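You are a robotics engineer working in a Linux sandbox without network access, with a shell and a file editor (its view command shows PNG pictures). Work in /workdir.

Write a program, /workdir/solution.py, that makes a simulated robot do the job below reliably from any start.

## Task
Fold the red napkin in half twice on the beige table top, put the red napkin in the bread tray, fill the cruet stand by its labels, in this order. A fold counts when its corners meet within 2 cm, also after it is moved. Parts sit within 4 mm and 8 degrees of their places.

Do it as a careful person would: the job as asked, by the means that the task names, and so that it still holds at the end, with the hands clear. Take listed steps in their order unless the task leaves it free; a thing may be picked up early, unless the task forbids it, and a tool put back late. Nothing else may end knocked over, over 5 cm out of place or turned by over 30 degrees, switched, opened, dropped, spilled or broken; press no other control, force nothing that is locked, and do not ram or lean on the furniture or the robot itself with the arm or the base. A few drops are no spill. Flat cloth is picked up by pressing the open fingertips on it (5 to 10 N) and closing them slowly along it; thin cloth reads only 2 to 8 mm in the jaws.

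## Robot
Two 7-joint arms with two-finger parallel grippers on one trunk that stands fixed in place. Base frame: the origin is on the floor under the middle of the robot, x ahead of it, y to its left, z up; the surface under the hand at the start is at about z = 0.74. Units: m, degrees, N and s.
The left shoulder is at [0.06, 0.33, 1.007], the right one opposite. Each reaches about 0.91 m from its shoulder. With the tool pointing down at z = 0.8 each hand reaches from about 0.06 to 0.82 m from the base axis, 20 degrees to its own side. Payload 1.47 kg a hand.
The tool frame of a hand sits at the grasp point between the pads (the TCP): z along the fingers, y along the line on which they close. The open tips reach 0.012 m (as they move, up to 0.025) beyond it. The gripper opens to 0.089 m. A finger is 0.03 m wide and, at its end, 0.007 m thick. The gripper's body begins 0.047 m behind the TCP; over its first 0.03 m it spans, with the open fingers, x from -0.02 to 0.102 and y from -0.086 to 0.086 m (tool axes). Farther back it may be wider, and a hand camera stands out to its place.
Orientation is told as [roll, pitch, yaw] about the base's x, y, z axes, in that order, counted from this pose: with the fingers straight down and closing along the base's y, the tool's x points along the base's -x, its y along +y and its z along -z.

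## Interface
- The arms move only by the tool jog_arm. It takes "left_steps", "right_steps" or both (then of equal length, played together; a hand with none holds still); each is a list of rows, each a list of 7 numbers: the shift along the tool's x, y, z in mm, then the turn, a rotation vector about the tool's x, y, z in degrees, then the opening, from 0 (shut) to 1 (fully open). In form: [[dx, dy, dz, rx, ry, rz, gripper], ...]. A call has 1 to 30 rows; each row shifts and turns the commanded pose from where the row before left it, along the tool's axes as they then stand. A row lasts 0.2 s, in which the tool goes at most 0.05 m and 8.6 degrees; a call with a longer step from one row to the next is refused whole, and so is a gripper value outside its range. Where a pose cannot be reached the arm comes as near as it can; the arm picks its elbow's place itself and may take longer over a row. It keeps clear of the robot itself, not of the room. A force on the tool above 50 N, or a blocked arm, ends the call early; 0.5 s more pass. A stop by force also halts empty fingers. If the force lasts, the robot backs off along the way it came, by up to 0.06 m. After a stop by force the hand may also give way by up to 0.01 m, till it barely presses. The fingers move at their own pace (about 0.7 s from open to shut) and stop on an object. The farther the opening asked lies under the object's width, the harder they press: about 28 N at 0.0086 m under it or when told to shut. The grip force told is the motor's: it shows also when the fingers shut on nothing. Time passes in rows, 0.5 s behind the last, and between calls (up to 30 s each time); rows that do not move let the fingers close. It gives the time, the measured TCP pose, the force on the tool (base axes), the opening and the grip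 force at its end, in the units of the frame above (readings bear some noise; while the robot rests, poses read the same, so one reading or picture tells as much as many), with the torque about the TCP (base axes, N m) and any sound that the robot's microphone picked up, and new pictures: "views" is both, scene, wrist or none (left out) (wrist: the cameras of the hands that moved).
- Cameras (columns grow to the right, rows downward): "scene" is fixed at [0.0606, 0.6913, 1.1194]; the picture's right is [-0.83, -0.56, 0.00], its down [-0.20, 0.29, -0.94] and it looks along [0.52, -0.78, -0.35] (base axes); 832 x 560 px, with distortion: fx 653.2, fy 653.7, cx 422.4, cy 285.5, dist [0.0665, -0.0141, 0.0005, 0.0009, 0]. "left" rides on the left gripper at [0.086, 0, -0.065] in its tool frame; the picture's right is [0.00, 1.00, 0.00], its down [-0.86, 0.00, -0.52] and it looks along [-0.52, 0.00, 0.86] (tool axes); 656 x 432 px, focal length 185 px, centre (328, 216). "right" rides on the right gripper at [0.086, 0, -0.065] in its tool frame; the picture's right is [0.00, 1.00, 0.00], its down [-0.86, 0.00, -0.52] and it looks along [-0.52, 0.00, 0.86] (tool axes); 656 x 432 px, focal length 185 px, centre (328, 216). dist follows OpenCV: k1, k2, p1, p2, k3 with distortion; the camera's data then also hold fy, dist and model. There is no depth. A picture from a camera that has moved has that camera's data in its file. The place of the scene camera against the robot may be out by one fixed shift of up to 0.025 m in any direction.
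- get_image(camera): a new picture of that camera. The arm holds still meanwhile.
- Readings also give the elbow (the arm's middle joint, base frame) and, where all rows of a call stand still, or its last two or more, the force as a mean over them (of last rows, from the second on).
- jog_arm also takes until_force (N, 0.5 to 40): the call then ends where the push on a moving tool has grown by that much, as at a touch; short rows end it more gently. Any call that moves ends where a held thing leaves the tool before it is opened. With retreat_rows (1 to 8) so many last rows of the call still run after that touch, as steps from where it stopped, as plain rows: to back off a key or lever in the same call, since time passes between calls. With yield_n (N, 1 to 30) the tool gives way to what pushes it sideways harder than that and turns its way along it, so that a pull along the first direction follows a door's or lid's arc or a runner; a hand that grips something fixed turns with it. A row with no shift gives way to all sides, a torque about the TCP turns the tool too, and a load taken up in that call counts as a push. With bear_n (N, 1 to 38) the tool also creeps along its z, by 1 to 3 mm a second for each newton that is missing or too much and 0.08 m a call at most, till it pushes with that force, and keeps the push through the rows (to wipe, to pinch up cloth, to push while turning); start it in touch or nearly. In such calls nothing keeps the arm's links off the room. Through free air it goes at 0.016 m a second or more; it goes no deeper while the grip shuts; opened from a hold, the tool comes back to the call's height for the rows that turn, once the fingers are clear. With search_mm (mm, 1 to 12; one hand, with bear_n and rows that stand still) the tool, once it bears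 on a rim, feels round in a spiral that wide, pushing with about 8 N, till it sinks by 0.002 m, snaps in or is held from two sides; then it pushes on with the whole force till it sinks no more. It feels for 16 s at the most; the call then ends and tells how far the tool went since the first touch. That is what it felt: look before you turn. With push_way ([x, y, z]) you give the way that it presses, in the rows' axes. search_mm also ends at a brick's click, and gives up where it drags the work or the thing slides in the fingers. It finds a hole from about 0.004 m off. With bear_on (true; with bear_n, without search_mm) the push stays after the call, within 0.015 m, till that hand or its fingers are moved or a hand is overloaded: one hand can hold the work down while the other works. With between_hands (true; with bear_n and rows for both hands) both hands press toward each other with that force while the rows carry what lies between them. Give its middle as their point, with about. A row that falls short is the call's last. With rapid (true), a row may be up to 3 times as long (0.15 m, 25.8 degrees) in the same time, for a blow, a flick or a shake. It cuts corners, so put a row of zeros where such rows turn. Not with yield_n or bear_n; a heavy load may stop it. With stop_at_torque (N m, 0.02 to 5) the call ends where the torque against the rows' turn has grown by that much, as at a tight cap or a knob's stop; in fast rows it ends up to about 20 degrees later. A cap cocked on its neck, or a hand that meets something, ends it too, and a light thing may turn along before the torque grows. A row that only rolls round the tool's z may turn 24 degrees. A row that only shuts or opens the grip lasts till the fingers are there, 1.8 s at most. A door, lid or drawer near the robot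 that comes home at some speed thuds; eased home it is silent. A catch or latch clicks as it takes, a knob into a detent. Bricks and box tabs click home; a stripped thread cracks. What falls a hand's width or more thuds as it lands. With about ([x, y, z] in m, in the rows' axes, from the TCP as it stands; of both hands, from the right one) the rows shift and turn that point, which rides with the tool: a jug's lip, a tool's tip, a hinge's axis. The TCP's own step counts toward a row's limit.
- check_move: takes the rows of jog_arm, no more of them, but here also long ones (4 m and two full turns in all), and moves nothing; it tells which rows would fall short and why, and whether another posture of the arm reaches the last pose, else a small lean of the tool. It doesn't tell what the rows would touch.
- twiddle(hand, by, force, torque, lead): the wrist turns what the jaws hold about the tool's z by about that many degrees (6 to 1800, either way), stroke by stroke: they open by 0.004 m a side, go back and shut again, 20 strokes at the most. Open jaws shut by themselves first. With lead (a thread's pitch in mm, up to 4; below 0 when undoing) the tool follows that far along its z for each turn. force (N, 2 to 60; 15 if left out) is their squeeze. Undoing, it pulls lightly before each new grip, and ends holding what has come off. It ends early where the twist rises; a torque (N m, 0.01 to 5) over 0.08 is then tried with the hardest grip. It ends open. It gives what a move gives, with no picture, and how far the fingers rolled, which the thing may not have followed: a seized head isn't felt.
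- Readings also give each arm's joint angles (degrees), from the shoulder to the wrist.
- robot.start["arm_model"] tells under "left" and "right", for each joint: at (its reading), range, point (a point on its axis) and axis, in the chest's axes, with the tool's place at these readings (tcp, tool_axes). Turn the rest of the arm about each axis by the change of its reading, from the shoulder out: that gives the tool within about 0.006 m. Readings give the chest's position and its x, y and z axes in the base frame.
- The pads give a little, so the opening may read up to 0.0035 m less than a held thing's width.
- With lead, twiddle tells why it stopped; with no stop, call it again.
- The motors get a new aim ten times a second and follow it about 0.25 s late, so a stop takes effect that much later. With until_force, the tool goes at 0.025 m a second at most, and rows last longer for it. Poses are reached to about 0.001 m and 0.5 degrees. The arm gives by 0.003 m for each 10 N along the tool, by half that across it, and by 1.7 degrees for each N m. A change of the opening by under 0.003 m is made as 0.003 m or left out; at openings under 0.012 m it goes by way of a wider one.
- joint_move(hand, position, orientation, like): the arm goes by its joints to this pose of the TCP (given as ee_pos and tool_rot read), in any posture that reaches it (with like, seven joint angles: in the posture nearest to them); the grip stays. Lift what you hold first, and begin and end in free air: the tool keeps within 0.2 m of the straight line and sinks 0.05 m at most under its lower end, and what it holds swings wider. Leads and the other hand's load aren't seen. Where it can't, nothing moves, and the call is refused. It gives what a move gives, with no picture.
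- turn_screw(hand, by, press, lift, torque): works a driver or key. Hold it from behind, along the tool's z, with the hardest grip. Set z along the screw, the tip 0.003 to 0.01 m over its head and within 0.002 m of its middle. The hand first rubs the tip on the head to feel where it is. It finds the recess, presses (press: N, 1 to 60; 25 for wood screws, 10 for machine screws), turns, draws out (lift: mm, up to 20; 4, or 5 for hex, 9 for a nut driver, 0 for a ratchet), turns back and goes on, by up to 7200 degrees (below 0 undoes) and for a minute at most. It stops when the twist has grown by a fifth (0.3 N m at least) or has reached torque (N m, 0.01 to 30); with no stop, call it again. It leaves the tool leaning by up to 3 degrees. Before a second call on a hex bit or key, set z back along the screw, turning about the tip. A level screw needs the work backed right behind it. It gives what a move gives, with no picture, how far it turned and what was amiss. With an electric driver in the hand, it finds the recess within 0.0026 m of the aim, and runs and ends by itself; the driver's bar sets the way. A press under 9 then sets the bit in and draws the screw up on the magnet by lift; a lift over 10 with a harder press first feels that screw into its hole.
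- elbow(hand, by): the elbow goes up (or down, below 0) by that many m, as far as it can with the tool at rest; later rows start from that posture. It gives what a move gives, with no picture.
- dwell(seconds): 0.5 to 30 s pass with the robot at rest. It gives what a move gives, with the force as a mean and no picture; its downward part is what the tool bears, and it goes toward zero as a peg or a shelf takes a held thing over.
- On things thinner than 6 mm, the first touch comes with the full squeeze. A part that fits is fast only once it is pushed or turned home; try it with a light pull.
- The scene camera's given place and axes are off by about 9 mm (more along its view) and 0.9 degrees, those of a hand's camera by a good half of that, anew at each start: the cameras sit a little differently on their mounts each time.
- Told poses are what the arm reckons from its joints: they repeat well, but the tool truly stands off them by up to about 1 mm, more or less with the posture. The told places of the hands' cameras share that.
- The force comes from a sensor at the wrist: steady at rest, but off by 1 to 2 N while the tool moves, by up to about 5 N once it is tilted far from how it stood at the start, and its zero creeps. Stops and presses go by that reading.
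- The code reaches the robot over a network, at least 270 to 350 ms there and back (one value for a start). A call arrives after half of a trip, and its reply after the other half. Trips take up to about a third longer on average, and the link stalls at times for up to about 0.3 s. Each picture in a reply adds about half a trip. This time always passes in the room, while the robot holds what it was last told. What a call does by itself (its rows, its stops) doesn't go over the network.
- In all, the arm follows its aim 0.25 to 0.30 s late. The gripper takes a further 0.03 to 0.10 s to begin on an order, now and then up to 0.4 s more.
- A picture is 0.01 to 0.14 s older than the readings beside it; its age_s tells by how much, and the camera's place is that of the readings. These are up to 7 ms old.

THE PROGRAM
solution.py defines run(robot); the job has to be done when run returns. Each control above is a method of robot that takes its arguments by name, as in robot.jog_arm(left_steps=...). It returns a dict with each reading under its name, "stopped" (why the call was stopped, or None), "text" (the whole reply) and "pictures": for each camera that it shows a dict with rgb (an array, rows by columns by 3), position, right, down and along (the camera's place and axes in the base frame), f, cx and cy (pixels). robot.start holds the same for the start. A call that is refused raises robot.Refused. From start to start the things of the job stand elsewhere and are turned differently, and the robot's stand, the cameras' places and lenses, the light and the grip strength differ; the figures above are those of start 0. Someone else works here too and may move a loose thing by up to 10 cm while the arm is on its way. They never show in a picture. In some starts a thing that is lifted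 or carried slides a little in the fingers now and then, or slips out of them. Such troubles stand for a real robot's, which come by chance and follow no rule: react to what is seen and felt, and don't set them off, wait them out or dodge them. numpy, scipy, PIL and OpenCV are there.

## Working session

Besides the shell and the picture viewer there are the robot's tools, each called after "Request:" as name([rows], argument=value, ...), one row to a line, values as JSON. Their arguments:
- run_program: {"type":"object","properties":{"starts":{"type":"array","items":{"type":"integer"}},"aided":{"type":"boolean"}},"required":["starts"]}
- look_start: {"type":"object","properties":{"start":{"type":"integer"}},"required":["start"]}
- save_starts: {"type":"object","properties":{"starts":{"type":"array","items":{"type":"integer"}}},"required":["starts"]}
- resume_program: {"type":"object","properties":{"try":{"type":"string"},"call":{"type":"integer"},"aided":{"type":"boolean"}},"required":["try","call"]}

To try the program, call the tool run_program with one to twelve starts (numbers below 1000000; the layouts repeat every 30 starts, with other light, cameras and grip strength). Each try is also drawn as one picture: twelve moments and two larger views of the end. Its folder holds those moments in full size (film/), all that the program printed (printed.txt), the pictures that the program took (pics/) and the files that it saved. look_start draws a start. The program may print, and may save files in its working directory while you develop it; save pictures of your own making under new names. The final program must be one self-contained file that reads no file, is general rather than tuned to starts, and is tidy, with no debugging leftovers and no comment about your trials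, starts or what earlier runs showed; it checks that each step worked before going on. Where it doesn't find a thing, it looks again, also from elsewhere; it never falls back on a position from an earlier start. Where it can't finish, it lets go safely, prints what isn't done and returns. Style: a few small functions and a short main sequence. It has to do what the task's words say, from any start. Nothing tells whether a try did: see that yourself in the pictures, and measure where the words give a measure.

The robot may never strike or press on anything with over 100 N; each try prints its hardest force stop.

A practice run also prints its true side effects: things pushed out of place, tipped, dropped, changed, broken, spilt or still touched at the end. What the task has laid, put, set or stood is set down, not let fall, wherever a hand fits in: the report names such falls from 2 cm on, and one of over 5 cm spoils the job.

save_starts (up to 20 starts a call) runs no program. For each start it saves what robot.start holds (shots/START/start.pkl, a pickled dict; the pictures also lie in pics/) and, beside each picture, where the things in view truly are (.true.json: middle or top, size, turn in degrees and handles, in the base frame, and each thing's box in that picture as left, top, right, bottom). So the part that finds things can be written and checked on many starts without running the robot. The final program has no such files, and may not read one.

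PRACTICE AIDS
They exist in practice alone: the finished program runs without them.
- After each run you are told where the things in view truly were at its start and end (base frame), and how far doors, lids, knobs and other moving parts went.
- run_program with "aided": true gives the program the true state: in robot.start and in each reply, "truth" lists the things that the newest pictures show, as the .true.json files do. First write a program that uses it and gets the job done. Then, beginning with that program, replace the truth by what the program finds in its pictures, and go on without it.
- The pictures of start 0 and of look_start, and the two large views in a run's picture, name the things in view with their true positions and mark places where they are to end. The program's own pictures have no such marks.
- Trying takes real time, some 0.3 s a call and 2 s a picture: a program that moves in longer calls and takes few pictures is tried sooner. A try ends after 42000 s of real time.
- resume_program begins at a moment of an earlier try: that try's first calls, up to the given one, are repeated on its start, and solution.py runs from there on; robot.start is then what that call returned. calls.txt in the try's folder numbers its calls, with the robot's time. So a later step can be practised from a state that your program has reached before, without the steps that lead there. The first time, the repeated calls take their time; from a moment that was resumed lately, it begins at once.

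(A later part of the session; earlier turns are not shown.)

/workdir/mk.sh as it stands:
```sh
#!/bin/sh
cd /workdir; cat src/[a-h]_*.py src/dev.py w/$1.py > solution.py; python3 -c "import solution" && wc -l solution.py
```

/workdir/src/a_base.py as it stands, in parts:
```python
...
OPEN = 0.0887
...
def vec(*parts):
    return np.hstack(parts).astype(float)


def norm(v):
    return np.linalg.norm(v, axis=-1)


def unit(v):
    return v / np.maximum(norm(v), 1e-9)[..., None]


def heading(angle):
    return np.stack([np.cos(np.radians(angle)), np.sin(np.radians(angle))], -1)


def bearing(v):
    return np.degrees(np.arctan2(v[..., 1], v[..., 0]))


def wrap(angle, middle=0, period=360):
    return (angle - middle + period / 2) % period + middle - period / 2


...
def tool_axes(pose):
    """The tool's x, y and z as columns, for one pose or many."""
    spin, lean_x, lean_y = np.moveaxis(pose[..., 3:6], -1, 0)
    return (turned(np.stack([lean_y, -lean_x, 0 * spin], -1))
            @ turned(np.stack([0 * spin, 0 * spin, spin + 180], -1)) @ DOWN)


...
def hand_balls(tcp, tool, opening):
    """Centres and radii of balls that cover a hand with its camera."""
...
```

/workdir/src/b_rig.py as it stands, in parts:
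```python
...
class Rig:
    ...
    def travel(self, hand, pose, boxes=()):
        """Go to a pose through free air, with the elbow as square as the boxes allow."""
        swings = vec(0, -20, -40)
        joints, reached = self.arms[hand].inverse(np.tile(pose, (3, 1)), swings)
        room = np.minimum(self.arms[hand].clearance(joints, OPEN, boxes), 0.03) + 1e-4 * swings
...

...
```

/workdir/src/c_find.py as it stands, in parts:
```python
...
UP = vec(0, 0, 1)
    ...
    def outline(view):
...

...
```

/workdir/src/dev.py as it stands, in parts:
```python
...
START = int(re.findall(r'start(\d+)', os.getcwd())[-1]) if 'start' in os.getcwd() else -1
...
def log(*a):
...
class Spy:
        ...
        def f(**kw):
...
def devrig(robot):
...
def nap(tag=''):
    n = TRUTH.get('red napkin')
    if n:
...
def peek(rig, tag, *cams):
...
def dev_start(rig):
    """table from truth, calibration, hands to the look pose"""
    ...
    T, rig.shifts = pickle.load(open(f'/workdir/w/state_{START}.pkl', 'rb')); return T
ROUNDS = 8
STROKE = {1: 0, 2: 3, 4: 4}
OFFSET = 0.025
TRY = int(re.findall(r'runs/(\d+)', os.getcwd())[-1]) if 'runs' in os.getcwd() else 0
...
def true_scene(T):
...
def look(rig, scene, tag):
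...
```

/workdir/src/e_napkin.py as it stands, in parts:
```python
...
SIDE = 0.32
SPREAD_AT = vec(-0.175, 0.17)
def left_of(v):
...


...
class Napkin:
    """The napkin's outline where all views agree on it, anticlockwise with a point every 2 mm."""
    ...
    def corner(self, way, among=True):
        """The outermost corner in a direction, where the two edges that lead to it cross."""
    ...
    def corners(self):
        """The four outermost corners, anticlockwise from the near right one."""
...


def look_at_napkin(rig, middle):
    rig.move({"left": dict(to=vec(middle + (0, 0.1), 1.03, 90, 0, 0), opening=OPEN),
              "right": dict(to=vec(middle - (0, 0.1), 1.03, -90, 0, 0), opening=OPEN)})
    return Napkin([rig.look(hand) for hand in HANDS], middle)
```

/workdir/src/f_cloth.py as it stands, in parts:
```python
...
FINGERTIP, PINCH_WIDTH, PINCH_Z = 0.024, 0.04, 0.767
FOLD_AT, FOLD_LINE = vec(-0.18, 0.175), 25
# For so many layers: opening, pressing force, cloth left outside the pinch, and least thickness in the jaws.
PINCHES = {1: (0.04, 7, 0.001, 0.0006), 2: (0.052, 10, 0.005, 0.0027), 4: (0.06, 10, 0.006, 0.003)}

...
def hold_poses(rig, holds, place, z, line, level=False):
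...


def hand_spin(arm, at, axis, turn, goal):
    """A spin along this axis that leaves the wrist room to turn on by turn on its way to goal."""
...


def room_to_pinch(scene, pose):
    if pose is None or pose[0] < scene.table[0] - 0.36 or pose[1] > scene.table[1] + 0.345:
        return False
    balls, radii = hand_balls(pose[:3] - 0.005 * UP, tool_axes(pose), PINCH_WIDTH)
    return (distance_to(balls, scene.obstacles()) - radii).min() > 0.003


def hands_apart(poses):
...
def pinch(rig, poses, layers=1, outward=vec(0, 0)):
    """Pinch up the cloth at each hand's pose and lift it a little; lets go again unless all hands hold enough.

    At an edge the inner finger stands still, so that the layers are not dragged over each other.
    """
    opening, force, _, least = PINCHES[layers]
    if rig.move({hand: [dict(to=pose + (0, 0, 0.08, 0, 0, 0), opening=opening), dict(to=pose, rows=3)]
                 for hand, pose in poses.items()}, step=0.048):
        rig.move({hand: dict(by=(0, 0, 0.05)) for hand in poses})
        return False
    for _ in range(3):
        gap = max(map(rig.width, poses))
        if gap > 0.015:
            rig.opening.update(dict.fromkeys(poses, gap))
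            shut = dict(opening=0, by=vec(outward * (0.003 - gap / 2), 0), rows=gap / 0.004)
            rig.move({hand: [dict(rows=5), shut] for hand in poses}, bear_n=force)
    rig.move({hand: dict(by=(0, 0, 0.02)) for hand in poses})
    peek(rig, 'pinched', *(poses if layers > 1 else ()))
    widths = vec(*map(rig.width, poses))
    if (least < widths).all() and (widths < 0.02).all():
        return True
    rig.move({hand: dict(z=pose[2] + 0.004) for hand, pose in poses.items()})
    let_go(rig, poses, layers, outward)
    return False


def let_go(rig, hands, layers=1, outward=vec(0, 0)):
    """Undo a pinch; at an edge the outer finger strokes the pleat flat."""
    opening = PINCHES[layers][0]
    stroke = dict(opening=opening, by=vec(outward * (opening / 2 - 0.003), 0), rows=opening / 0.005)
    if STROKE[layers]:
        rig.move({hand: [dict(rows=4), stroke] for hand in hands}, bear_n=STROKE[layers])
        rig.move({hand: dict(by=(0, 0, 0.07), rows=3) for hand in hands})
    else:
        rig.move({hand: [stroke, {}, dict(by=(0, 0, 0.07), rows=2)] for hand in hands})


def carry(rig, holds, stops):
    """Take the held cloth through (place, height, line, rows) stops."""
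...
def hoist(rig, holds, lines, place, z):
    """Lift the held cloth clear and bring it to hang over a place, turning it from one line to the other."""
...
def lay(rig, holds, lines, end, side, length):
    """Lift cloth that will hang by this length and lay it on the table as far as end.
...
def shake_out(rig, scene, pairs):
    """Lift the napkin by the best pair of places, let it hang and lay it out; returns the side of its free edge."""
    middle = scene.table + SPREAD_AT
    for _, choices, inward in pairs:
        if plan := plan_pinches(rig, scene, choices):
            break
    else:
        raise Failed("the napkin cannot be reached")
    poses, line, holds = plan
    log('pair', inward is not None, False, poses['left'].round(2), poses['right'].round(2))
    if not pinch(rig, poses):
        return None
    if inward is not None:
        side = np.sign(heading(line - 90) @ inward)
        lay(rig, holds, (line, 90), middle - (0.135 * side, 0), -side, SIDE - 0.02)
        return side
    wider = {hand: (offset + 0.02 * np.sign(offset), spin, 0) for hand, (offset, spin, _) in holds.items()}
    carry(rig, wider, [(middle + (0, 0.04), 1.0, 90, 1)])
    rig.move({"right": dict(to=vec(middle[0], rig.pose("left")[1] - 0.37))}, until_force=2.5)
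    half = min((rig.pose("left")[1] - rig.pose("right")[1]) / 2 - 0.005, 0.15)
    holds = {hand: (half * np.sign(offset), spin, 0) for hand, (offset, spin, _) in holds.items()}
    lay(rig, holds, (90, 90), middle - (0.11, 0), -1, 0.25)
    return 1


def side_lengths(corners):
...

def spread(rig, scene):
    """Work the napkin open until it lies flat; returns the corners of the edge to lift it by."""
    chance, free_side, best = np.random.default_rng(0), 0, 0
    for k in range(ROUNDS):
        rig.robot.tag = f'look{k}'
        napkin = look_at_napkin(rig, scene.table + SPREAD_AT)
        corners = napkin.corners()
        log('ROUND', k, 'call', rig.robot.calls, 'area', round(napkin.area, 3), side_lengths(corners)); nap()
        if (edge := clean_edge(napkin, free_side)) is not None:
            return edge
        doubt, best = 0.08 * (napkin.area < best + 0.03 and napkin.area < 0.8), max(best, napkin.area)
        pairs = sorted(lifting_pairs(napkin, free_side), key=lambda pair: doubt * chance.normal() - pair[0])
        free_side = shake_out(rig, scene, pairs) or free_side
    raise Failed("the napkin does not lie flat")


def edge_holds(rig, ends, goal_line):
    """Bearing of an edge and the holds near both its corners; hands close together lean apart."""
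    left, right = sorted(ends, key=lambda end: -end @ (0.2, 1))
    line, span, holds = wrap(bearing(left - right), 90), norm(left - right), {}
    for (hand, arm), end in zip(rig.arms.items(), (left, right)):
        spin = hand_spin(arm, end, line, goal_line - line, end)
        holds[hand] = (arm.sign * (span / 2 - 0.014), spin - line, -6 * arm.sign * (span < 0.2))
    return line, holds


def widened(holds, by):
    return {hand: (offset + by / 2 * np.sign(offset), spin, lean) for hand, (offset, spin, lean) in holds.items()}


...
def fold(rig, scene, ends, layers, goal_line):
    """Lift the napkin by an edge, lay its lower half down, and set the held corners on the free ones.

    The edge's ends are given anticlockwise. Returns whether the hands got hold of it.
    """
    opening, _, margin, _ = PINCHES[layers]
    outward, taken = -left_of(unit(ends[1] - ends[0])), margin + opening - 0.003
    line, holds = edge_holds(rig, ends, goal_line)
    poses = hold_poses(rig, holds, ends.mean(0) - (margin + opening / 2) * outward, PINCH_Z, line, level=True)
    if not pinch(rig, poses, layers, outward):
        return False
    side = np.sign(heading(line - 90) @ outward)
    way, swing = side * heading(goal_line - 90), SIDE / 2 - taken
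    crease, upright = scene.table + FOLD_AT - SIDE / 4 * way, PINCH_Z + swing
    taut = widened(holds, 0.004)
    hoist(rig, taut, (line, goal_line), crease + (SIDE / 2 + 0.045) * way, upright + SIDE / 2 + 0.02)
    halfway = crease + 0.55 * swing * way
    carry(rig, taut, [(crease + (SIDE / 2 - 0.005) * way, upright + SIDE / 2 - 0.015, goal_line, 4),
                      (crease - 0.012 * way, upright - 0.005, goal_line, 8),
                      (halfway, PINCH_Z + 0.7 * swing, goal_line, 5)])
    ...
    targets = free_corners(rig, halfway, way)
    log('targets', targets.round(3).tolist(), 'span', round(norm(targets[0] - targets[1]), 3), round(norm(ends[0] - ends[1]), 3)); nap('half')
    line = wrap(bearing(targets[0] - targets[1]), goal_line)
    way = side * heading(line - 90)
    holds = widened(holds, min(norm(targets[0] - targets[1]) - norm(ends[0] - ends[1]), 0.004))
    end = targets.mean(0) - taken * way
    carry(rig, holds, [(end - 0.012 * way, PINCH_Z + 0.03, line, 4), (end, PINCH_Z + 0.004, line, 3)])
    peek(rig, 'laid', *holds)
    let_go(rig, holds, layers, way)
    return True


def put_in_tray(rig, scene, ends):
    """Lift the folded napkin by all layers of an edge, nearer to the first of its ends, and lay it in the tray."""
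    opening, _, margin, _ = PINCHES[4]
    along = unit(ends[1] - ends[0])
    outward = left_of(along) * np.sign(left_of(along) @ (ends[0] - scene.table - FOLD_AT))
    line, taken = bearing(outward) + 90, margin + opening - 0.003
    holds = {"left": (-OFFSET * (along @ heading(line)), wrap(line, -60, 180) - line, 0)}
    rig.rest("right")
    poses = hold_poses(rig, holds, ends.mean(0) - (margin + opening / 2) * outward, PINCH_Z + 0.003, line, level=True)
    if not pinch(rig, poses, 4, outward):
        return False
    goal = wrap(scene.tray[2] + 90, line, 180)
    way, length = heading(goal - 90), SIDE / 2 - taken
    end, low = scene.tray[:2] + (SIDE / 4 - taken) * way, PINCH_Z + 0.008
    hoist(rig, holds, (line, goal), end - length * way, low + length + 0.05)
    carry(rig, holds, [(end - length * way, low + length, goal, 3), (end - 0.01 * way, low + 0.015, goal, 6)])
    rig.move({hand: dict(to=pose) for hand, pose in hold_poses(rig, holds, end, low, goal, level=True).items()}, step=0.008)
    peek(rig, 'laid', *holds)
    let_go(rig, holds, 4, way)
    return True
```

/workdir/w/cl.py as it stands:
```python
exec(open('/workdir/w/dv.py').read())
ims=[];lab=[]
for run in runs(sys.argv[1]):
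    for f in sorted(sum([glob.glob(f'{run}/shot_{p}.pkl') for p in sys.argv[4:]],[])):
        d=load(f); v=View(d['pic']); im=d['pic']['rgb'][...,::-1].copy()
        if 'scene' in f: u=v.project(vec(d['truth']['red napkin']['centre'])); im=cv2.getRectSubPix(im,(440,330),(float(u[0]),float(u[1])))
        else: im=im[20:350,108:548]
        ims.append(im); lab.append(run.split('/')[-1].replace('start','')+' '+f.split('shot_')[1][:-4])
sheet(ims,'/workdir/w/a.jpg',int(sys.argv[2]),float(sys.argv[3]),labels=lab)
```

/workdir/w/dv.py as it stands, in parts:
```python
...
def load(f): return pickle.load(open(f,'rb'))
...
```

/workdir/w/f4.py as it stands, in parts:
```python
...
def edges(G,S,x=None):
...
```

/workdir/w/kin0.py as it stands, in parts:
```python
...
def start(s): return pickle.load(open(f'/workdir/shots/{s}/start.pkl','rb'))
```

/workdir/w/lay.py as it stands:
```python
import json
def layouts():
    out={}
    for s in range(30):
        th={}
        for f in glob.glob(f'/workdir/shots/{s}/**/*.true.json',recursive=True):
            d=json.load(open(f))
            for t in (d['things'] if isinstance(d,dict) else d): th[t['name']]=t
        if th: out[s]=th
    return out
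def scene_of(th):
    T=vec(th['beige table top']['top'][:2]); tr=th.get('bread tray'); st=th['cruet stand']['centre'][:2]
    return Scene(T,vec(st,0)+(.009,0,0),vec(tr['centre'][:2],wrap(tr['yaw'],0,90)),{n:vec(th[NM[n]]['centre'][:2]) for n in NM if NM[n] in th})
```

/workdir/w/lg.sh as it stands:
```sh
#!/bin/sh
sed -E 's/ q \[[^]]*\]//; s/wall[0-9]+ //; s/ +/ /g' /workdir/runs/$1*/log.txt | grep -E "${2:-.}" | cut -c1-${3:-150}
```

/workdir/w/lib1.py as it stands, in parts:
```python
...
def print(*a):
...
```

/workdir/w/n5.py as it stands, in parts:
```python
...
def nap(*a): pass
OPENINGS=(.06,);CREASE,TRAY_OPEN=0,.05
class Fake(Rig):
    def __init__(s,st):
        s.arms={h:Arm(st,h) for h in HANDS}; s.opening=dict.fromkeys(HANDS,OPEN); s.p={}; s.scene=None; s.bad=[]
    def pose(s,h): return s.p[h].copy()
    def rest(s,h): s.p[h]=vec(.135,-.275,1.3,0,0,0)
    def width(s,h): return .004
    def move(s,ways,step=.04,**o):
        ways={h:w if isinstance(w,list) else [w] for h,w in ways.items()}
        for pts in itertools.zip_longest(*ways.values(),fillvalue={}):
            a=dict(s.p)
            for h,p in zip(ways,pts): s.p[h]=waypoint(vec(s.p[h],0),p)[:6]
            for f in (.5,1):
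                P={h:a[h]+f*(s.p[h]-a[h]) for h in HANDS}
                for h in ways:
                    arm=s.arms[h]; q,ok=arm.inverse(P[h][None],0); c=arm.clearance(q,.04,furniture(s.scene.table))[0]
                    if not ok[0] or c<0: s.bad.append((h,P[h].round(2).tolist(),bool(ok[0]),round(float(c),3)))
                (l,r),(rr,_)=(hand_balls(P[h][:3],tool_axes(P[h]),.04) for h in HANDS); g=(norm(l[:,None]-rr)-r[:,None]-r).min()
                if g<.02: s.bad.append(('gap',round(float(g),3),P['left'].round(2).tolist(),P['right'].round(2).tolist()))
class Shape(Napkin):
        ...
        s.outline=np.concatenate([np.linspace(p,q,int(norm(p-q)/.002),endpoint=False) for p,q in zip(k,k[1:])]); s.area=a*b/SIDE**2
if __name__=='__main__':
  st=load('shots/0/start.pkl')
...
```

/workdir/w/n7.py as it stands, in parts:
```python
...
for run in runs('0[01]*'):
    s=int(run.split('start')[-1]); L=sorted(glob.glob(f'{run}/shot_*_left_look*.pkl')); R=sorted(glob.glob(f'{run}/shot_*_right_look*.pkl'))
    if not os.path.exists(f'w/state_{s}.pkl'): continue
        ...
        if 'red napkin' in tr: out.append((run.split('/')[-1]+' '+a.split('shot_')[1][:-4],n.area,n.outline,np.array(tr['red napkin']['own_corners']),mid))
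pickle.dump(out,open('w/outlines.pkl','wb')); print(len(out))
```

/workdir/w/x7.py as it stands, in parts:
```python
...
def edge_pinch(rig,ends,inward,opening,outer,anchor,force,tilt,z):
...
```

```bash
cd /workdir; for r in 024; do w/lg.sh $r 'NAP|VAR|STOP|SHORT|pinched|Error' 160; done; python3 w/cl.py '024*' 5 0.7 '*'
cat > w/n8.py <<'E'
exec(open('w/dv.py').read())
def cuts(n):
    c=n.corners(); lines=[]
    for a,b in zip(c,np.roll(c,-1,0)):
        u=unit(b-a); s=(n.outline-a)@u/norm(b-a); d=(n.outline-a)@left_of(u); m=(s>.2)&(s<.8)&(np.abs(d)<.05)
        k=np.polyfit(s[m],d[m],1); lines.append((a+k[1]*left_of(u),b+k.sum()*left_of(u)))
    out=[]
    for i in range(4):
        L=[lines[i-1],lines[i]]; N=np.array([left_of(unit(b-a)) for a,b in L]); out.append(np.linalg.solve(N,[x@a for x,(a,b) in zip(N,L)]))
    return np.array(out)
for name,area,o,tc,mid in load('w/outlines.pkl'):
    if area<.86: continue
    n=Napkin.__new__(Napkin); n.outline=o; n.area=area; c=n.corners(); k=cuts(n)
    err=norm(c[:,None]-tc[:,:2]).min(1); cut=norm(k[:,None]-o).min(1); f=lambda x:' '.join('%3.0f'%v for v in 1000*x)
    print(name[:26].replace('_start',' ').replace('_left_look',' '),'%.2f'%area,'err',f(err),'| cut',f(cut),'| sides',f(side_lengths(c)),'| fit',f(side_lengths(k)))
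E
python3 w/n8.py
```

```text
VAR 0.035
#5 t184.4 pinched left [ 0.441 0.069 0.782 -61.4 -0.096 0.176] F [0.0, -0.2, 0.0] w 0.0044
#5 t184.4 pinched right [ 0.141 -0.284 1.302 -60.2 -0.223 -0.013] F [0.1, -0.4, 0.0] w 0.0888
 NAP pinched [[0.48, 0.041, 0.751], [0.476, 0.038, 0.753], [0.479, 0.03, 0.741], [0.486, 0.042, 0.741]] top 0.789 mm [ 5 12 14 15 15 16]
 NAP hang [[0.349, -0.308, 0.874], [0.342, -0.311, 0.88], [0.34, -0.319, 0.864], [0.343, -0.311, 0.854]] top 0.918 mm [10 13 17 18 21 26]
 NAP laid [[0.436, -0.286, 0.753], [0.43, -0.289, 0.755], [0.417, -0.293, 0.745], [0.442, -0.265, 0.746]] top 0.781 mm [ 7 17 22 23 28 38]
 NAP tray [[0.482, -0.278, 0.747], [0.481, -0.281, 0.751], [0.42, -0.294, 0.745], [0.48, -0.248, 0.745]] top 0.766 mm [ 5 30 34 63 64 76]
008 8 050 3 0.91 err   1   4  25   9 | cut  11  14   6   3 | sides 315 332 255 318 | fit 324 323 256 330
008 8 063 4 0.90 err   9   9   9  14 | cut  20   5   6   8 | sides 311 304 300 297 | fit 299 320 290 318
008 19 037 2 0.88 err  14   9   3  31 | cut   2   3   7   2 | sides 286 317 286 314 | fit 282 318 286 318
008 19 050 3 0.89 err  31   4   4  25 | cut   4   2   7   3 | sides 296 319 288 328 | fit 286 317 289 320
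009 8 032 2 0.88 err  23  13  11   7 | cut  12  10   5   1 | sides 284 315 287 307 | fit 289 315 284 315
009 8 041 3 0.90 err  23  13  13   6 | cut  14   5   2   1 | sides 282 321 291 309 | fit 295 324 285 318
009 8 050 4 0.90 err  23  11  14   6 | cut  14   7   1   1 | sides 301 310 289 311 | fit 299 324 278 320
010 19 002 0 0.87 err  14   9   4  31 | cut   2   3   8   1 | sides 285 315 284 314 | fit 282 318 286 317
010 19 020 1 0.90 err  32   2  29  22 | cut   5  11  24   4 | sides 303 330 256 327 | fit 304 323 286 314
011 19 002 0 0.88 err  14   8   5  30 | cut   3   3   8   1 | sides 285 315 284 314 | fit 282 318 286 318
011 19 009 1 0.88 err   7  13   2  28 | cut   8   4  10   0 | sides 291 309 281 317 | fit 284 319 284 322
012 8 035 2 0.96 err  14   8   5  12 | cut  11  15   8   6 | sides 286 323 309 322 | fit 308 319 316 320
012 8 047 3 0.94 err  18   8   6   8 | cut   9   5   4   9 | sides 292 328 305 322 | fit 284 325 312 329
012 8 059 4 0.94 err   6   8  11   7 | cut  13   1   3   4 | sides 309 321 300 322 | fit 296 326 289 325
012 8 071 5 0.92 err  13   7   6  17 | cut   6   9   2   6 | sides 295 331 298 295 | fit 288 330 289 323
012 15 047 3 0.93 err   5   4  11  19 | cut   1  10   3   1 | sides 317 314 290 321 | fit 315 323 280 320
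012 15 059 4 0.97 err  29   2   3   5 | cut  13  11   3   9 | sides 301 315 308 323 | fit 307 320 322 320
012 15 071 5 0.98 err   9   6   7   6 | cut   3   9   4   3 | sides 315 315 311 317 | fit 315 321 314 322
012 38 047 3 1.02 err  11   4   1   5 | cut   5   6   2  13 | sides 313 320 319 321 | fit 314 321 328 332
012 45 037 2 0.98 err   3   4   8   9 | cut   5  10  10   3 | sides 315 322 312 313 | fit 320 324 317 309
018 68 047 3 0.99 err   5   5   4   5 | cut   3   6   5   1 | sides 321 325 315 318 | fit 325 328 295 329
018 68 055 4 0.97 err   5   4   5  22 | cut  14   5   6   4 | sides 326 330 301 307 | fit 337 332 279 319
018 68 067 5 1.01 err   3   9   6  32 | cut   6   8   3  18 | sides 321 319 293 328 | fit 328 331 307 328
018 68 079 6 0.99 err   6   5   5   2 | cut   2   3   1   1 | sides 322 324 323 330 | fit 306 329 307 329
018 68 087 F 1.03 err   6   8   7   2 | cut   4   6   8   4 | sides 313 324 319 331 | fit 320 324 325 334
018 75 036 2 0.91 err   3   3  24   6 | cut   2  14   1   2 | sides 279 333 298 310 | fit 290 324 298 311
018 75 048 3 0.98 err   2   1  13   7 | cut   3   4  17   3 | sides 317 299 316 318 | fit 318 316 320 318
018 75 060 4 0.94 err   6   5   6   8 | cut   5   5   1   4 | sides 313 322 293 322 | fit 305 314 292 330
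018 75 072 5 0.92 err  25   1  18  20 | cut   3   9  19   1 | sides 298 329 266 320 | fit 302 329 285 318
018 75 096 7 0.93 err   4  20  11   4 | cut   4   7   1   1 | sides 289 329 289 336 | fit 294 331 291 319
018 79 036 2 0.95 err   4  15   5   4 | cut   7  13   7  10 | sides 318 304 314 301 | fit 301 324 324 310
018 79 044 3 0.99 err   3   9   4   3 | cut   1  10   2   7 | sides 315 316 310 323 | fit 312 324 316 321
018 98 036 2 0.93 err   2  14   4   6 | cut   9  26   9   2 | sides 300 280 310 320 | fit 320 300 311 312
018 98 048 3 0.95 err  16   4   4  15 | cut   4  12   5   2 | sides 309 315 306 324 | fit 297 324 306 320
018 105 106  0.92 err   7  16   5  13 | cut  10  19   2  15 | sides 310 328 294 283 | fit 324 328 288 295
018 109 047  1.01 err   4   6   2  13 | cut   8   9   2   9 | sides 318 326 313 306 | fit 326 327 317 321
```

View /workdir/w/a.jpg

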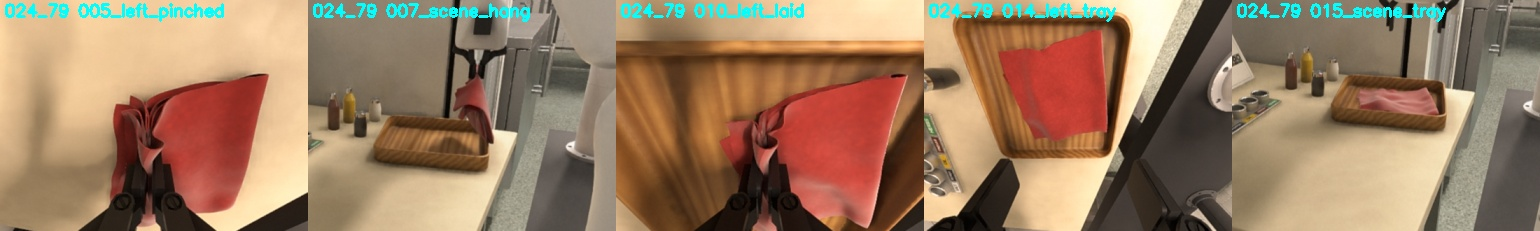

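```bash
cd /workdir; python3 - <<'E'
s=open('src/e_napkin.py').read()
s=s.replace('''

def look_at_napkin''','''
    def missing(self):
        """How much of each corner is missing, going by the middles of its two edges."""
        corners, normals, levels = self.corners(), [], []
        for a, b in zip(corners, np.roll(corners, -1, 0)):
            ends = self.outline[norm(self.outline - (a + np.outer([0.25, 0.75], b - a))[:, None]).argmin(1)]
            normals.append(left_of(unit(ends[1] - ends[0])))
            levels.append(normals[-1] @ ends[0])
        crossings = [np.linalg.lstsq([normals[i - 1], normals[i]], [levels[i - 1], levels[i]])[0] for i in range(4)]
        return norm(np.array(crossings)[:, None] - self.outline).min(1)


def look_at_napkin''')
open('src/e_napkin.py','w').write(s)
s=open('src/f_cloth.py').read()
s=s.replace("4: (0.06, 10, 0.006, 0.003)","4: (0.058, 10, 0.004, 0.003)").replace("2: (0.052, 10, 0.005, 0.0027)","2: (0.052, 10, 0.003, 0.0025)")
s=s.replace('''def spread(rig''','''def clean_edge(napkin, free_side):
    """The ends of the near or far edge, if it lies flat with both its corners out."""
    if napkin.area < 0.9:
        return None
    corners, missing = napkin.corners(), napkin.missing()
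    lengths = side_lengths(corners)
    for first in (1, 3) if free_side > 0 else (3, 1):
        ends, hung_free = [first, first - 3], (first == 1) == (free_side > 0)
        if lengths[first] > 0.31 and missing[ends].max() < 0.012 and lengths[::2].min() > (0.29 if hung_free else 0.308):
            return corners[ends]
    return None


def spread(rig''')
s=s.replace("side_lengths(corners)); nap()","side_lengths(corners), napkin.missing()); nap()")
s=s.replace('''def room_to_pinch(scene, pose):''','''def room_to_pinch(scene, pose, opening=PINCH_WIDTH):''').replace("hand_balls(pose[:3] - 0.005 * UP, tool_axes(pose), PINCH_WIDTH)","hand_balls(pose[:3] - 0.005 * UP, tool_axes(pose), opening)")
a=s.index('def edge_holds'); b=s.index('def widened')
s=s[:a]+'''def edge_pinch(rig, ends, layers, goal_line):
    """Poses, line and holds for pinching an edge by both its corners; hands close together lean apart."""
    opening, _, margin, _ = PINCHES[layers]
    left, right = sorted(ends, key=lambda end: -end @ (0.2, 1))
    line, span, holds = wrap(bearing(left - right), 90), norm(left - right), {}
    for (hand, arm), end in zip(rig.arms.items(), (left, right)):
        spin = hand_spin(arm, end, line, goal_line - line, end)
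        holds[hand] = (arm.sign * (span / 2 - 0.014), spin - line, -6 * arm.sign * (span < 0.2))
    place = ends.mean(0) + (margin + opening / 2) * left_of(unit(ends[1] - ends[0]))
    return hold_poses(rig, holds, place, PINCH_Z, line, level=True), line, holds


'''+s[b:]
s=s.replace('''    line, holds = edge_holds(rig, ends, goal_line)
    poses = hold_poses(rig, holds, ends.mean(0) - (margin + opening / 2) * outward, PINCH_Z, line, level=True)
    if not pinch(rig, poses, layers, outward):
        return False
''','''    poses, line, holds = edge_pinch(rig, ends, layers, goal_line)
    if not pinch(rig, poses, layers, outward):
        return None
''').replace("Returns whether the hands got hold of it.","Returns the way that this edge then faces, or None if the pinch failed.")
s=s.replace('''    let_go(rig, holds, layers, way)
    return True
''','''    let_go(rig, holds, layers, way)
    return way


def short_end(rig, scene, napkin):
    """The end of the doubled napkin that the hands take more easily."""
    def strain(ends):
        poses = edge_pinch(rig, ends, 2, FOLD_LINE + 90)[0]
        if not all(room_to_pinch(scene, pose, PINCHES[2][0]) for pose in poses.values()):
            return np.inf
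        return sum(norm(pose[4:]) for pose in poses.values()) + 100 * (not hands_apart(poses))

    return min(napkin.corners()[[[1, 2], [3, 0]]], key=strain)
''')
a=s.index('def put_in_tray')
s=s[:a]+'''def put_in_tray(rig, scene, napkin, hem_way, open_way):
    """Lift the folded napkin by all layers of its open edge, beside the corners, and lay it in the tray."""
    opening, _, margin, _ = PINCHES[4]
    stack, other = napkin.corner(open_way + hem_way), napkin.corner(open_way - hem_way)
    line = wrap(bearing(stack - other), bearing(open_way) + 90, 180)
    outward, taken = heading(line - 90), margin + opening - 0.003
    offset = (SIDE / 4 - INSET) * np.sign(hem_way @ heading(line))
    holds = {"left": (offset, wrap(line, -60, 180) - line, 0)}
    place = stack + SIDE / 4 * unit(other - stack) - (margin + opening / 2) * outward
    rig.rest("right")
    if not pinch(rig, hold_poses(rig, holds, place, PINCH_Z + 0.003, line, level=True), 4, outward):
        return False
    goal = wrap(scene.tray[2] + 90, line, 180)
    way, length = heading(goal - 90), SIDE / 2 - taken
    end, low = scene.tray[:2] + (SIDE / 4 - taken) * way, PINCH_Z + 0.008
    hoist(rig, holds, (line, goal), end - (length - 0.015) * way, low + length + 0.075)
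    carry(rig, holds, [(end - (length - 0.015) * way, low + length + 0.015, goal, 3), (end - 0.008 * way, low + 0.02, goal, 6)])
    rig.move({hand: dict(to=pose) for hand, pose in hold_poses(rig, holds, end, low, goal, level=True).items()}, step=0.008)
    peek(rig, 'laid', *holds)
    let_go(rig, holds, 4, way)
    return True
'''
open('src/f_cloth.py','w').write(s)
s=open('src/dev.py').read()
s=s.replace("STROKE = {1: 0, 2: 3, 4: 4}\nOFFSET = 0.025","STROKE = {1: 0 if START % 60 < 30 else 3, 2: 3, 4: 4}\nINSET = 0.02 if START % 120 < 60 else 0.032").replace("ROUNDS = 8","ROUNDS = 7")
open('src/dev.py','w').write(s)
E
cat > w/x2.py <<'E'
def cloth(rig,sc,ends):
    for k in range(2):
        hem=fold(rig,sc,ends,1,FOLD_LINE); n=look(rig,sc,'F1')
        if hem is not None: break
        ends=spread(rig,sc)
    if n.area>.62: return
    for k in range(2):
        op=fold(rig,sc,short_end(rig,sc,n),2,FOLD_LINE+90); n=look(rig,sc,'F2')
        if op is not None: break
    if n.area>.36: return
    for k in range(2):
        if put_in_tray(rig,sc,n,hem,op): break
        rig.travel('right',vec(sc.table+SPREAD_AT-(0,.1),1.03,-90,0,0)); n=look(rig,sc,'F3')
    rig.move({'left':dict(to=vec(sc.tray[:2]+(-.04,0),.93),opening=OPEN)}); peek(rig,'tray','left','scene')
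def run(robot):
    rig=devrig(robot); spy=rig.robot
    try:
        T=dev_start(rig); sc=true_scene(T)
        cloth(rig,sc,spread(rig,sc))
    except Exception: log(traceback.format_exc())
E
python3 - <<'E'
s=open('/workdir/w/n5.py').read()
s=s[:s.index("if __name__")].replace("OPENINGS=(.06,);CREASE,TRAY_OPEN=0,.05","STROKE={1:0,2:3,4:4};INSET=.02\ndef log(*a): pass\nexec(open('w/lay.py').read())").replace("s.bad=[]\n","s.bad=[]; s.robot=s; s.w=.05\n",1).replace("def width(s,h): return .004","def width(s,h): return s.w").replace("            a=dict(s.p)\n","            a=dict(s.p)\n            if 'opening' in pts[0]: s.w=max(pts[0]['opening'],.004)\n")
s+='''
def free_corners(rig,place,way):
    u=unit(rig.p['left'][:2]-rig.p['right'][:2]); h=norm(rig.p['left'][:2]-rig.p['right'][:2])/2+.012
    return np.array([place+.095*way+h*u,place+.095*way-h*u])
def scenes():
    seen=set()
    for f in sorted(glob.glob('runs/00[1-7]_*/shot_*survey.pkl')): pass
    for s,th in layouts().items():
        try: sc=scene_of(th); sc.cruets={}; yield s,sc
        except Exception: pass
if __name__=='__main__':
  st=load('shots/0/start.pkl')
  for s,sc in scenes():
    if s not in (0,2,3,12,13,16,22,28,11,15,18): continue
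    for side in (1,-1):
        T=sc.table; rig=Fake(st); rig.scene=sc
        def home(): rig.p={h:vec(T+SPREAD_AT+(0,.1*a.sign),1.03,90*a.sign,0,0) for h,a in rig.arms.items()}
        def rep(t):
            if rig.bad: print(s,T,side,t,len(rig.bad),rig.bad[0])
            rig.bad=[]
        try:
            home(); hem=fold(rig,sc,clean_edge(Shape(T+SPREAD_AT,.318,.318,0),side),1,FOLD_LINE); rep('F1')
            home(); op=fold(rig,sc,short_end(rig,sc,Shape(T+FOLD_AT,.32,.155,FOLD_LINE)),2,FOLD_LINE+90); rep('F2')
            home(); put_in_tray(rig,sc,Shape(T+FOLD_AT,.16,.16,FOLD_LINE),hem,op); rep('tray %d'%op[0].round())
        except Exception as e: print(s,T,side,'EXC',repr(e)[:90])
'''
open('/workdir/w/n5.py','w').write(s)
E
time python3 w/n5.py
```

```text
13 [0.56 0.  ] 1 tray 1 3 ('left', [0.47, -0.27, 0.78, -89.0, 0.0, 0.0], False, 0.008)
real	1m9.916s
user	1m9.908s
sys	0m0.128s
```

```bash
cd /workdir; python3 - <<'E'
s=open('src/f_cloth.py').read()
s=s.replace("rows=gap / 0.004)\n            rig.move({hand: [dict(rows=5), shut]","rows=gap / (0.004 if outward.any() else 0.007))\n            rig.move({hand: [dict(rows=5), shut]")
s=s.replace("rows=opening / 0.005)\n    if STROKE[layers]:","rows=opening / (0.005 if outward.any() else 0.014))\n    if STROKE[layers] and outward.any():")
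s=s.replace('''    peek(rig, 'laid', *holds)
    let_go(rig, holds)
''','''    peek(rig, 'laid', *holds)
''')
s=s.replace('''    if not pinch(rig, poses):
        return None
    if inward is not None:
        side = np.sign(heading(line - 90) @ inward)
        lay(rig, holds, (line, 90), middle - (0.135 * side, 0), -side, SIDE - 0.02)
        return side
''','''    if not pinch(rig, poses, 1, vec(0, 0) if inward is None else -unit(inward)):
        return None
    if inward is not None:
        side = np.sign(heading(line - 90) @ inward)
        lay(rig, holds, (line, 90), middle - (0.124 * side, 0), -side, SIDE - 0.02)
        let_go(rig, holds, 1, vec(-side, 0))
        return side
''').replace('''-1, 0.25)
    return 1''','''-1, 0.25)
    let_go(rig, holds)
    return 1''')
open('src/f_cloth.py','w').write(s)
E
grep -n "def shake_out" -A32 src/f_cloth.py | head -40; ./mk.sh x2
```

```text
164:def shake_out(rig, scene, pairs):
165-    """Lift the napkin by the best pair of places, let it hang and lay it out; returns the side of its free edge."""
166-    middle = scene.table + SPREAD_AT
167-    for _, choices, inward in pairs:
168-        if plan := plan_pinches(rig, scene, choices):
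169-            break
170-    else:
171-        raise Failed("the napkin cannot be reached")
172-    poses, line, holds = plan
173-    log('pair', inward is not None, False, poses['left'].round(2), poses['right'].round(2))
174-    if not pinch(rig, poses, 1, vec(0, 0) if inward is None else -unit(inward)):
175-        return None
176-    if inward is not None:
177-        side = np.sign(heading(line - 90) @ inward)
178-        lay(rig, holds, (line, 90), middle - (0.124 * side, 0), -side, SIDE - 0.02)
179-        let_go(rig, holds, 1, vec(-side, 0))
180-        return side
181-    wider = {hand: (offset + 0.02 * np.sign(offset), spin, 0) for hand, (offset, spin, _) in holds.items()}
182-    carry(rig, wider, [(middle + (0, 0.04), 1.0, 90, 1)])
183-    rig.move({"right": dict(to=vec(middle[0], rig.pose("left")[1] - 0.37))}, until_force=2.5)
184-    half = min((rig.pose("left")[1] - rig.pose("right")[1]) / 2 - 0.005, 0.15)
185-    holds = {hand: (half * np.sign(offset), spin, 0) for hand, (offset, spin, _) in holds.items()}
186-    lay(rig, holds, (90, 90), middle - (0.11, 0), -1, 0.25)
187-    let_go(rig, holds)
188-    return 1
189-
190-
191-def side_lengths(corners):
192-    return norm(np.roll(corners, -1, 0) - corners)
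193-
194-
195-def clean_edge(napkin, free_side):
196-    """The ends of the near or far edge, if it lies flat with both its corners out."""
989 solution.py
```

Request:
run_program(starts=[79,98,45,38,8,135], aided=true)

```text
start 79: the program ran to its end; ended at 232 s after 112 calls; force stops 0; side effects: none; picture: runs/025_start79/film.png
truly, at the start (base frame, m): red napkin middle [0.511, 0.116, 0.758], its own corners [[0.42, 0.214, 0.748], [0.493, 0.136, 0.741], [0.626, 0.076, 0.741], [0.464, 0.164, 0.783]], 23% lying open; beige table top top [0.61, -0.05, 0.74], turned -90.0 degrees; set basket top [0.39, -0.221, 0.744], turned -79.0 degrees; salt cellar middle [0.583, -0.351, 0.771], turned 50.0 degrees; pepper pot middle [0.57, -0.226, 0.771], turned 49.0 degrees; oil cruet middle [0.64, -0.311, 0.787], turned 97.0 degrees; vinegar cruet middle [0.652, -0.246, 0.787], turned 121.0 degrees; herb shaker middle [0.739, 0.066, 0.771], turned 113.0 degrees; bread tray middle [0.39, -0.221, 0.757], turned -79.0 degrees; cruet stand middle [0.662, -0.02, 0.752], turned -90.0 degrees
truly, at the end (base frame, m): red napkin middle [0.403, -0.227, 0.758], its own corners [[0.305, -0.314, 0.745], [0.426, -0.133, 0.745], [0.352, -0.307, 0.746], [0.376, -0.293, 0.746]], 23% lying open; beige table top top [0.61, -0.05, 0.74], turned -90.0 degrees; set basket top [0.39, -0.221, 0.744], turned -79.0 degrees; salt cellar middle [0.583, -0.351, 0.771], turned 50.0 degrees; pepper pot middle [0.57, -0.226, 0.771], turned 49.0 degrees; oil cruet middle [0.64, -0.311, 0.787], turned 97.0 degrees; vinegar cruet middle [0.652, -0.246, 0.787], turned 121.0 degrees; herb shaker middle [0.739, 0.066, 0.771], turned 113.0 degrees; bread tray middle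 [0.39, -0.221, 0.757], turned -79.0 degrees; cruet stand middle [0.662, -0.02, 0.752], turned -90.0 degrees
truly, parts that move: dough mixer guard turns from 0 (shut) to 80 (open) degrees: 0 at the start, 0 to 0 on the way, 0 at the end; dough mixer speed dial turns from 0 (shut) to 120 (open) degrees: 0 at the start, 0 to 0 on the way, 0 at the end

start 98: the program ran to its end; ended at 234 s after 110 calls; force stops 0; side effects: none; picture: runs/025_start98/film.png
truly, at the start (base frame, m): red napkin middle [0.452, 0.065, 0.76], its own corners [[0.389, 0.176, 0.745], [0.433, 0.081, 0.74], [0.526, 0.013, 0.741], [0.428, 0.127, 0.794]], 22% lying open; beige table top top [0.66, -0.05, 0.74], turned -90.0 degrees; set basket top [0.44, -0.25, 0.744], turned -90.0 degrees; salt cellar middle [0.601, -0.137, 0.771], turned -137.0 degrees; pepper pot middle [0.712, -0.348, 0.771], turned 23.0 degrees; oil cruet middle [0.783, -0.368, 0.787], turned -87.0 degrees; vinegar cruet middle [0.735, -0.198, 0.787], turned 29.0 degrees; herb shaker middle [0.675, 0.195, 0.771], turned 3.0 degrees; drinks fridge door middle [0.43, -0.737, 0.956], turned to 0.0 degrees (shut 0.0, open 112.0); drink can middle [0.62, -0.648, 0.852], turned -92.0 degrees; drink can middle [0.618, -0.56, 0.852], turned -91.0 degrees; drink can middle [0.619, -0.739, 0.852], turned -90.0 degrees; cruet stand middle [0.712, -0.02, 0.752], turned -90.0 degrees; drink can middle [0.698, -0.559, 0.852], turned -90.0 degrees; drink can middle [0.7, -0.741, 0.852], turned -92.0 degrees
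truly, at the end (base frame, m): red napkin middle [0.411, 0.116, 0.75], its own corners [[0.342, -0.012, 0.741], [0.419, -0.004, 0.743], [0.419, 0.025, 0.743], [0.482, 0.138, 0.742]], 29% lying open; beige table top top [0.66, -0.05, 0.74], turned -90.0 degrees; set basket top [0.44, -0.25, 0.744], turned -90.0 degrees; salt cellar middle [0.601, -0.137, 0.771], turned -137.0 degrees; pepper pot middle [0.712, -0.348, 0.771], turned 23.0 degrees; oil cruet middle [0.783, -0.368, 0.787], turned -87.0 degrees; vinegar cruet middle [0.735, -0.198, 0.787], turned 29.0 degrees; herb shaker middle [0.675, 0.195, 0.771], turned 3.0 degrees; bread tray middle [0.44, -0.25, 0.757], turned -90.0 degrees; cruet stand middle [0.715, -0.02, 0.752], turned -91.0 degrees
truly, parts that move: drinks fridge door turns from 0 (shut) to 112 (open) degrees: 0 at the start, 0 to 0 on the way, 0 at the end; dough mixer guard turns from 0 (shut) to 80 (open) degrees: 0 at the start, 0 to 0 on the way, 0 at the end; dough mixer speed dial turns from 0 (shut) to 120 (open) degrees: 0 at the start, 0 to 0 on the way, 0 at the end

start 45: the program ran to its end; ended at 278 s after 133 calls; force stops 0; side effects: none; picture: runs/025_start45/film.png
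truly, at the start (base frame, m): red napkin middle [0.494, 0.176, 0.758], its own corners [[0.4, 0.266, 0.759], [0.472, 0.192, 0.741], [0.584, 0.122, 0.741], [0.462, 0.236, 0.772]], 22% lying open; beige table top top [0.66, 0.05, 0.74], turned -90.0 degrees; set basket top [0.427, -0.15, 0.744], turned -93.0 degrees; salt cellar middle [0.652, -0.237, 0.771], turned -123.0 degrees; pepper pot middle [0.619, -0.003, 0.771], turned 119.0 degrees; oil cruet middle [0.724, -0.211, 0.787], turned -72.0 degrees; vinegar cruet middle [0.668, -0.09, 0.787], turned 39.0 degrees; herb shaker middle [0.733, 0.26, 0.771], turned 95.0 degrees; drinks fridge door middle [0.43, -0.638, 0.956], turned to 0.0 degrees (shut 0.0, open 112.0); drink can middle [0.619, -0.64, 0.852], turned -90.0 degrees; drink can middle [0.62, -0.548, 0.852], turned -92.0 degrees; drink can middle [0.617, -0.46, 0.852], turned -91.0 degrees; drink can middle [0.699, -0.55, 0.852], turned -92.0 degrees; drink can middle [0.7, -0.642, 0.852], turned -92.0 degrees; cruet stand middle [0.712, 0.08, 0.752], turned -90.0 degrees; bread tray middle [0.427, -0.15, 0.757], turned -93.0 degrees
truly, at the end (base frame, m): red napkin middle [0.466, -0.031, 0.76], its own corners [[0.417, -0.022, 0.769], [0.394, 0.027, 0.741], [0.425, -0.066, 0.75], [0.398, 0.013, 0.753]], 22% lying open; beige table top top [0.66, 0.05, 0.74], turned -90.0 degrees; set basket top [0.427, -0.15, 0.744], turned -93.0 degrees; salt cellar middle [0.652, -0.237, 0.771], turned -123.0 degrees; pepper pot middle [0.619, -0.003, 0.771], turned 119.0 degrees; oil cruet middle [0.724, -0.211, 0.787], turned -72.0 degrees; vinegar cruet middle [0.668, -0.09, 0.787], turned 39.0 degrees; herb shaker middle [0.733, 0.26, 0.771], turned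 95.0 degrees; bread tray middle [0.427, -0.15, 0.757], turned -93.0 degrees; cruet stand middle [0.712, 0.08, 0.752], turned -90.0 degrees
truly, parts that move: drinks fridge door turns from 0 (shut) to 112 (open) degrees: 0 at the start, 0 to 0 on the way, 0 at the end; dough mixer guard turns from 0 (shut) to 80 (open) degrees: 0 at the start, 0 to 0 on the way, 0 at the end; dough mixer speed dial turns from 0 (shut) to 120 (open) degrees: 0 at the start, 0 to 0 on the way, 0 at the end

start 38: the program ran to its end; ended at 189 s after 88 calls; force stops 0; side effects: none; picture: runs/025_start38/film.png
truly, at the start (base frame, m): red napkin middle [0.452, 0.065, 0.76], its own corners [[0.389, 0.176, 0.745], [0.433, 0.081, 0.74], [0.526, 0.013, 0.741], [0.428, 0.127, 0.794]], 22% lying open; beige table top top [0.66, -0.05, 0.74], turned -90.0 degrees; set basket top [0.44, -0.25, 0.744], turned -90.0 degrees; salt cellar middle [0.601, -0.137, 0.771], turned -137.0 degrees; pepper pot middle [0.712, -0.348, 0.771], turned 23.0 degrees; oil cruet middle [0.783, -0.368, 0.787], turned -87.0 degrees; vinegar cruet middle [0.735, -0.198, 0.787], turned 29.0 degrees; herb shaker middle [0.675, 0.195, 0.771], turned 3.0 degrees; bread tray middle [0.44, -0.25, 0.757], turned -90.0 degrees
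truly, at the end (base frame, m): red napkin middle [0.413, -0.24, 0.757], its own corners [[0.477, -0.184, 0.766], [0.479, -0.185, 0.772], [0.478, -0.178, 0.755], [0.468, -0.209, 0.76]], 19% lying open; beige table top top [0.66, -0.05, 0.74], turned -90.0 degrees; set basket top [0.44, -0.25, 0.744], turned -90.0 degrees; salt cellar middle [0.601, -0.137, 0.771], turned -137.0 degrees; pepper pot middle [0.712, -0.348, 0.771], turned 23.0 degrees; oil cruet middle [0.783, -0.368, 0.787], turned -87.0 degrees; vinegar cruet middle [0.735, -0.198, 0.787], turned 29.0 degrees; herb shaker middle [0.675, 0.195, 0.771], turned 3.0 degrees; bread tray middle [0.44, -0.25, 0.757], turned -90.0 degrees; cruet stand middle [0.712, -0.02, 0.752], turned -90.0 degrees
truly, parts that move: dough mixer guard turns from 0 (shut) to 80 (open) degrees: 0 at the start, 0 to 0 on the way, 0 at the end; dough mixer speed dial turns from 0 (shut) to 120 (open) degrees: 0 at the start, 0 to 0 on the way, 0 at the end

start 8: the program ran to its end; ended at 181 s after 86 calls; force stops 0; side effects: none; picture: runs/025_start8/film.png
truly, at the start (base frame, m): red napkin middle [0.452, 0.065, 0.76], its own corners [[0.389, 0.176, 0.745], [0.433, 0.081, 0.74], [0.526, 0.013, 0.741], [0.428, 0.127, 0.794]], 22% lying open; beige table top top [0.66, -0.05, 0.74], turned -90.0 degrees; set basket top [0.44, -0.25, 0.744], turned -90.0 degrees; salt cellar middle [0.601, -0.137, 0.771], turned -137.0 degrees; pepper pot middle [0.712, -0.348, 0.771], turned 23.0 degrees; oil cruet middle [0.783, -0.368, 0.787], turned -87.0 degrees; vinegar cruet middle [0.735, -0.198, 0.787], turned 29.0 degrees; herb shaker middle [0.675, 0.195, 0.771], turned 3.0 degrees;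 bread tray middle [0.44, -0.25, 0.757], turned -90.0 degrees; cruet stand middle [0.712, -0.02, 0.752], turned -90.0 degrees
truly, at the end (base frame, m): red napkin middle [0.421, -0.216, 0.756], its own corners [[0.461, -0.176, 0.764], [0.379, -0.191, 0.751], [0.496, -0.152, 0.745], [0.455, -0.144, 0.757]], 21% lying open; beige table top top [0.66, -0.05, 0.74], turned -90.0 degrees; set basket top [0.44, -0.25, 0.744], turned -90.0 degrees; salt cellar middle [0.601, -0.137, 0.771], turned -137.0 degrees; pepper pot middle [0.712, -0.348, 0.771], turned 23.0 degrees; oil cruet middle [0.783, -0.368, 0.787], turned -87.0 degrees; vinegar cruet middle [0.735, -0.198, 0.787], turned 29.0 degrees; herb shaker middle [0.675, 0.195, 0.771], turned 3.0 degrees; bread tray middle [0.44, -0.25, 0.757], turned -90.0 degrees; cruet stand middle [0.712, -0.02, 0.752], turned -90.0 degrees
truly, parts that move: dough mixer guard turns from 0 (shut) to 80 (open) degrees: 0 at the start, 0 to 0 on the way, 0 at the end; dough mixer speed dial turns from 0 (shut) to 120 (open) degrees: 0 at the start, 0 to 0 on the way, 0 at the end

start 135: the program ran to its end; ended at 261 s after 110 calls; force stops 0; side effects: none; picture: runs/025_start135/film.png
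truly, at the start (base frame, m): red napkin middle [0.494, 0.176, 0.758], its own corners [[0.4, 0.266, 0.759], [0.472, 0.192, 0.741], [0.584, 0.123, 0.741], [0.462, 0.236, 0.772]], 22% lying open; beige table top top [0.66, 0.05, 0.74], turned -90.0 degrees; set basket top [0.427, -0.15, 0.744], turned -93.0 degrees; salt cellar middle [0.653, -0.237, 0.771], turned -123.0 degrees; pepper pot middle [0.619, -0.002, 0.771], turned 119.0 degrees; oil cruet middle [0.724, -0.211, 0.787], turned -72.0 degrees; vinegar cruet middle [0.668, -0.09, 0.787], turned 39.0 degrees; herb shaker middle [0.733, 0.26, 0.771], turned 95.0 degrees; bread tray middle [0.427, -0.15, 0.757], turned -93.0 degrees; cruet stand middle [0.712, 0.08, 0.752], turned -90.0 degrees
truly, at the end (base frame, m): red napkin middle [0.458, -0.171, 0.755], its own corners [[0.368, -0.212, 0.746], [0.373, -0.192, 0.745], [0.372, -0.218, 0.745], [0.368, -0.214, 0.745]], 21% lying open; beige table top top [0.66, 0.05, 0.74], turned -90.0 degrees; set basket top [0.427, -0.15, 0.744], turned -93.0 degrees; salt cellar middle [0.653, -0.237, 0.771], turned -123.0 degrees; pepper pot middle [0.619, -0.002, 0.771], turned 119.0 degrees; oil cruet middle [0.724, -0.211, 0.787], turned -72.0 degrees; vinegar cruet middle [0.668, -0.09, 0.787], turned 39.0 degrees; herb shaker middle [0.733, 0.26, 0.771], turned 95.0 degrees; bread tray middle [0.427, -0.15, 0.757], turned -93.0 degrees; cruet stand middle [0.712, 0.08, 0.752], turned -90.0 degrees
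truly, parts that move: dough mixer guard turns from 0 (shut) to 80 (open) degrees: 0 at the start, 0 to 0 on the way, 0 at the end; dough mixer speed dial turns from 0 (shut) to 120 (open) degrees: 0 at the start, 0 to 0 on the way, 0 at the end; drinks fridge door turns from 0 (shut) to 112 (open) degrees: 0 at the start, 0 to 0 on the way, 0 at the end
```

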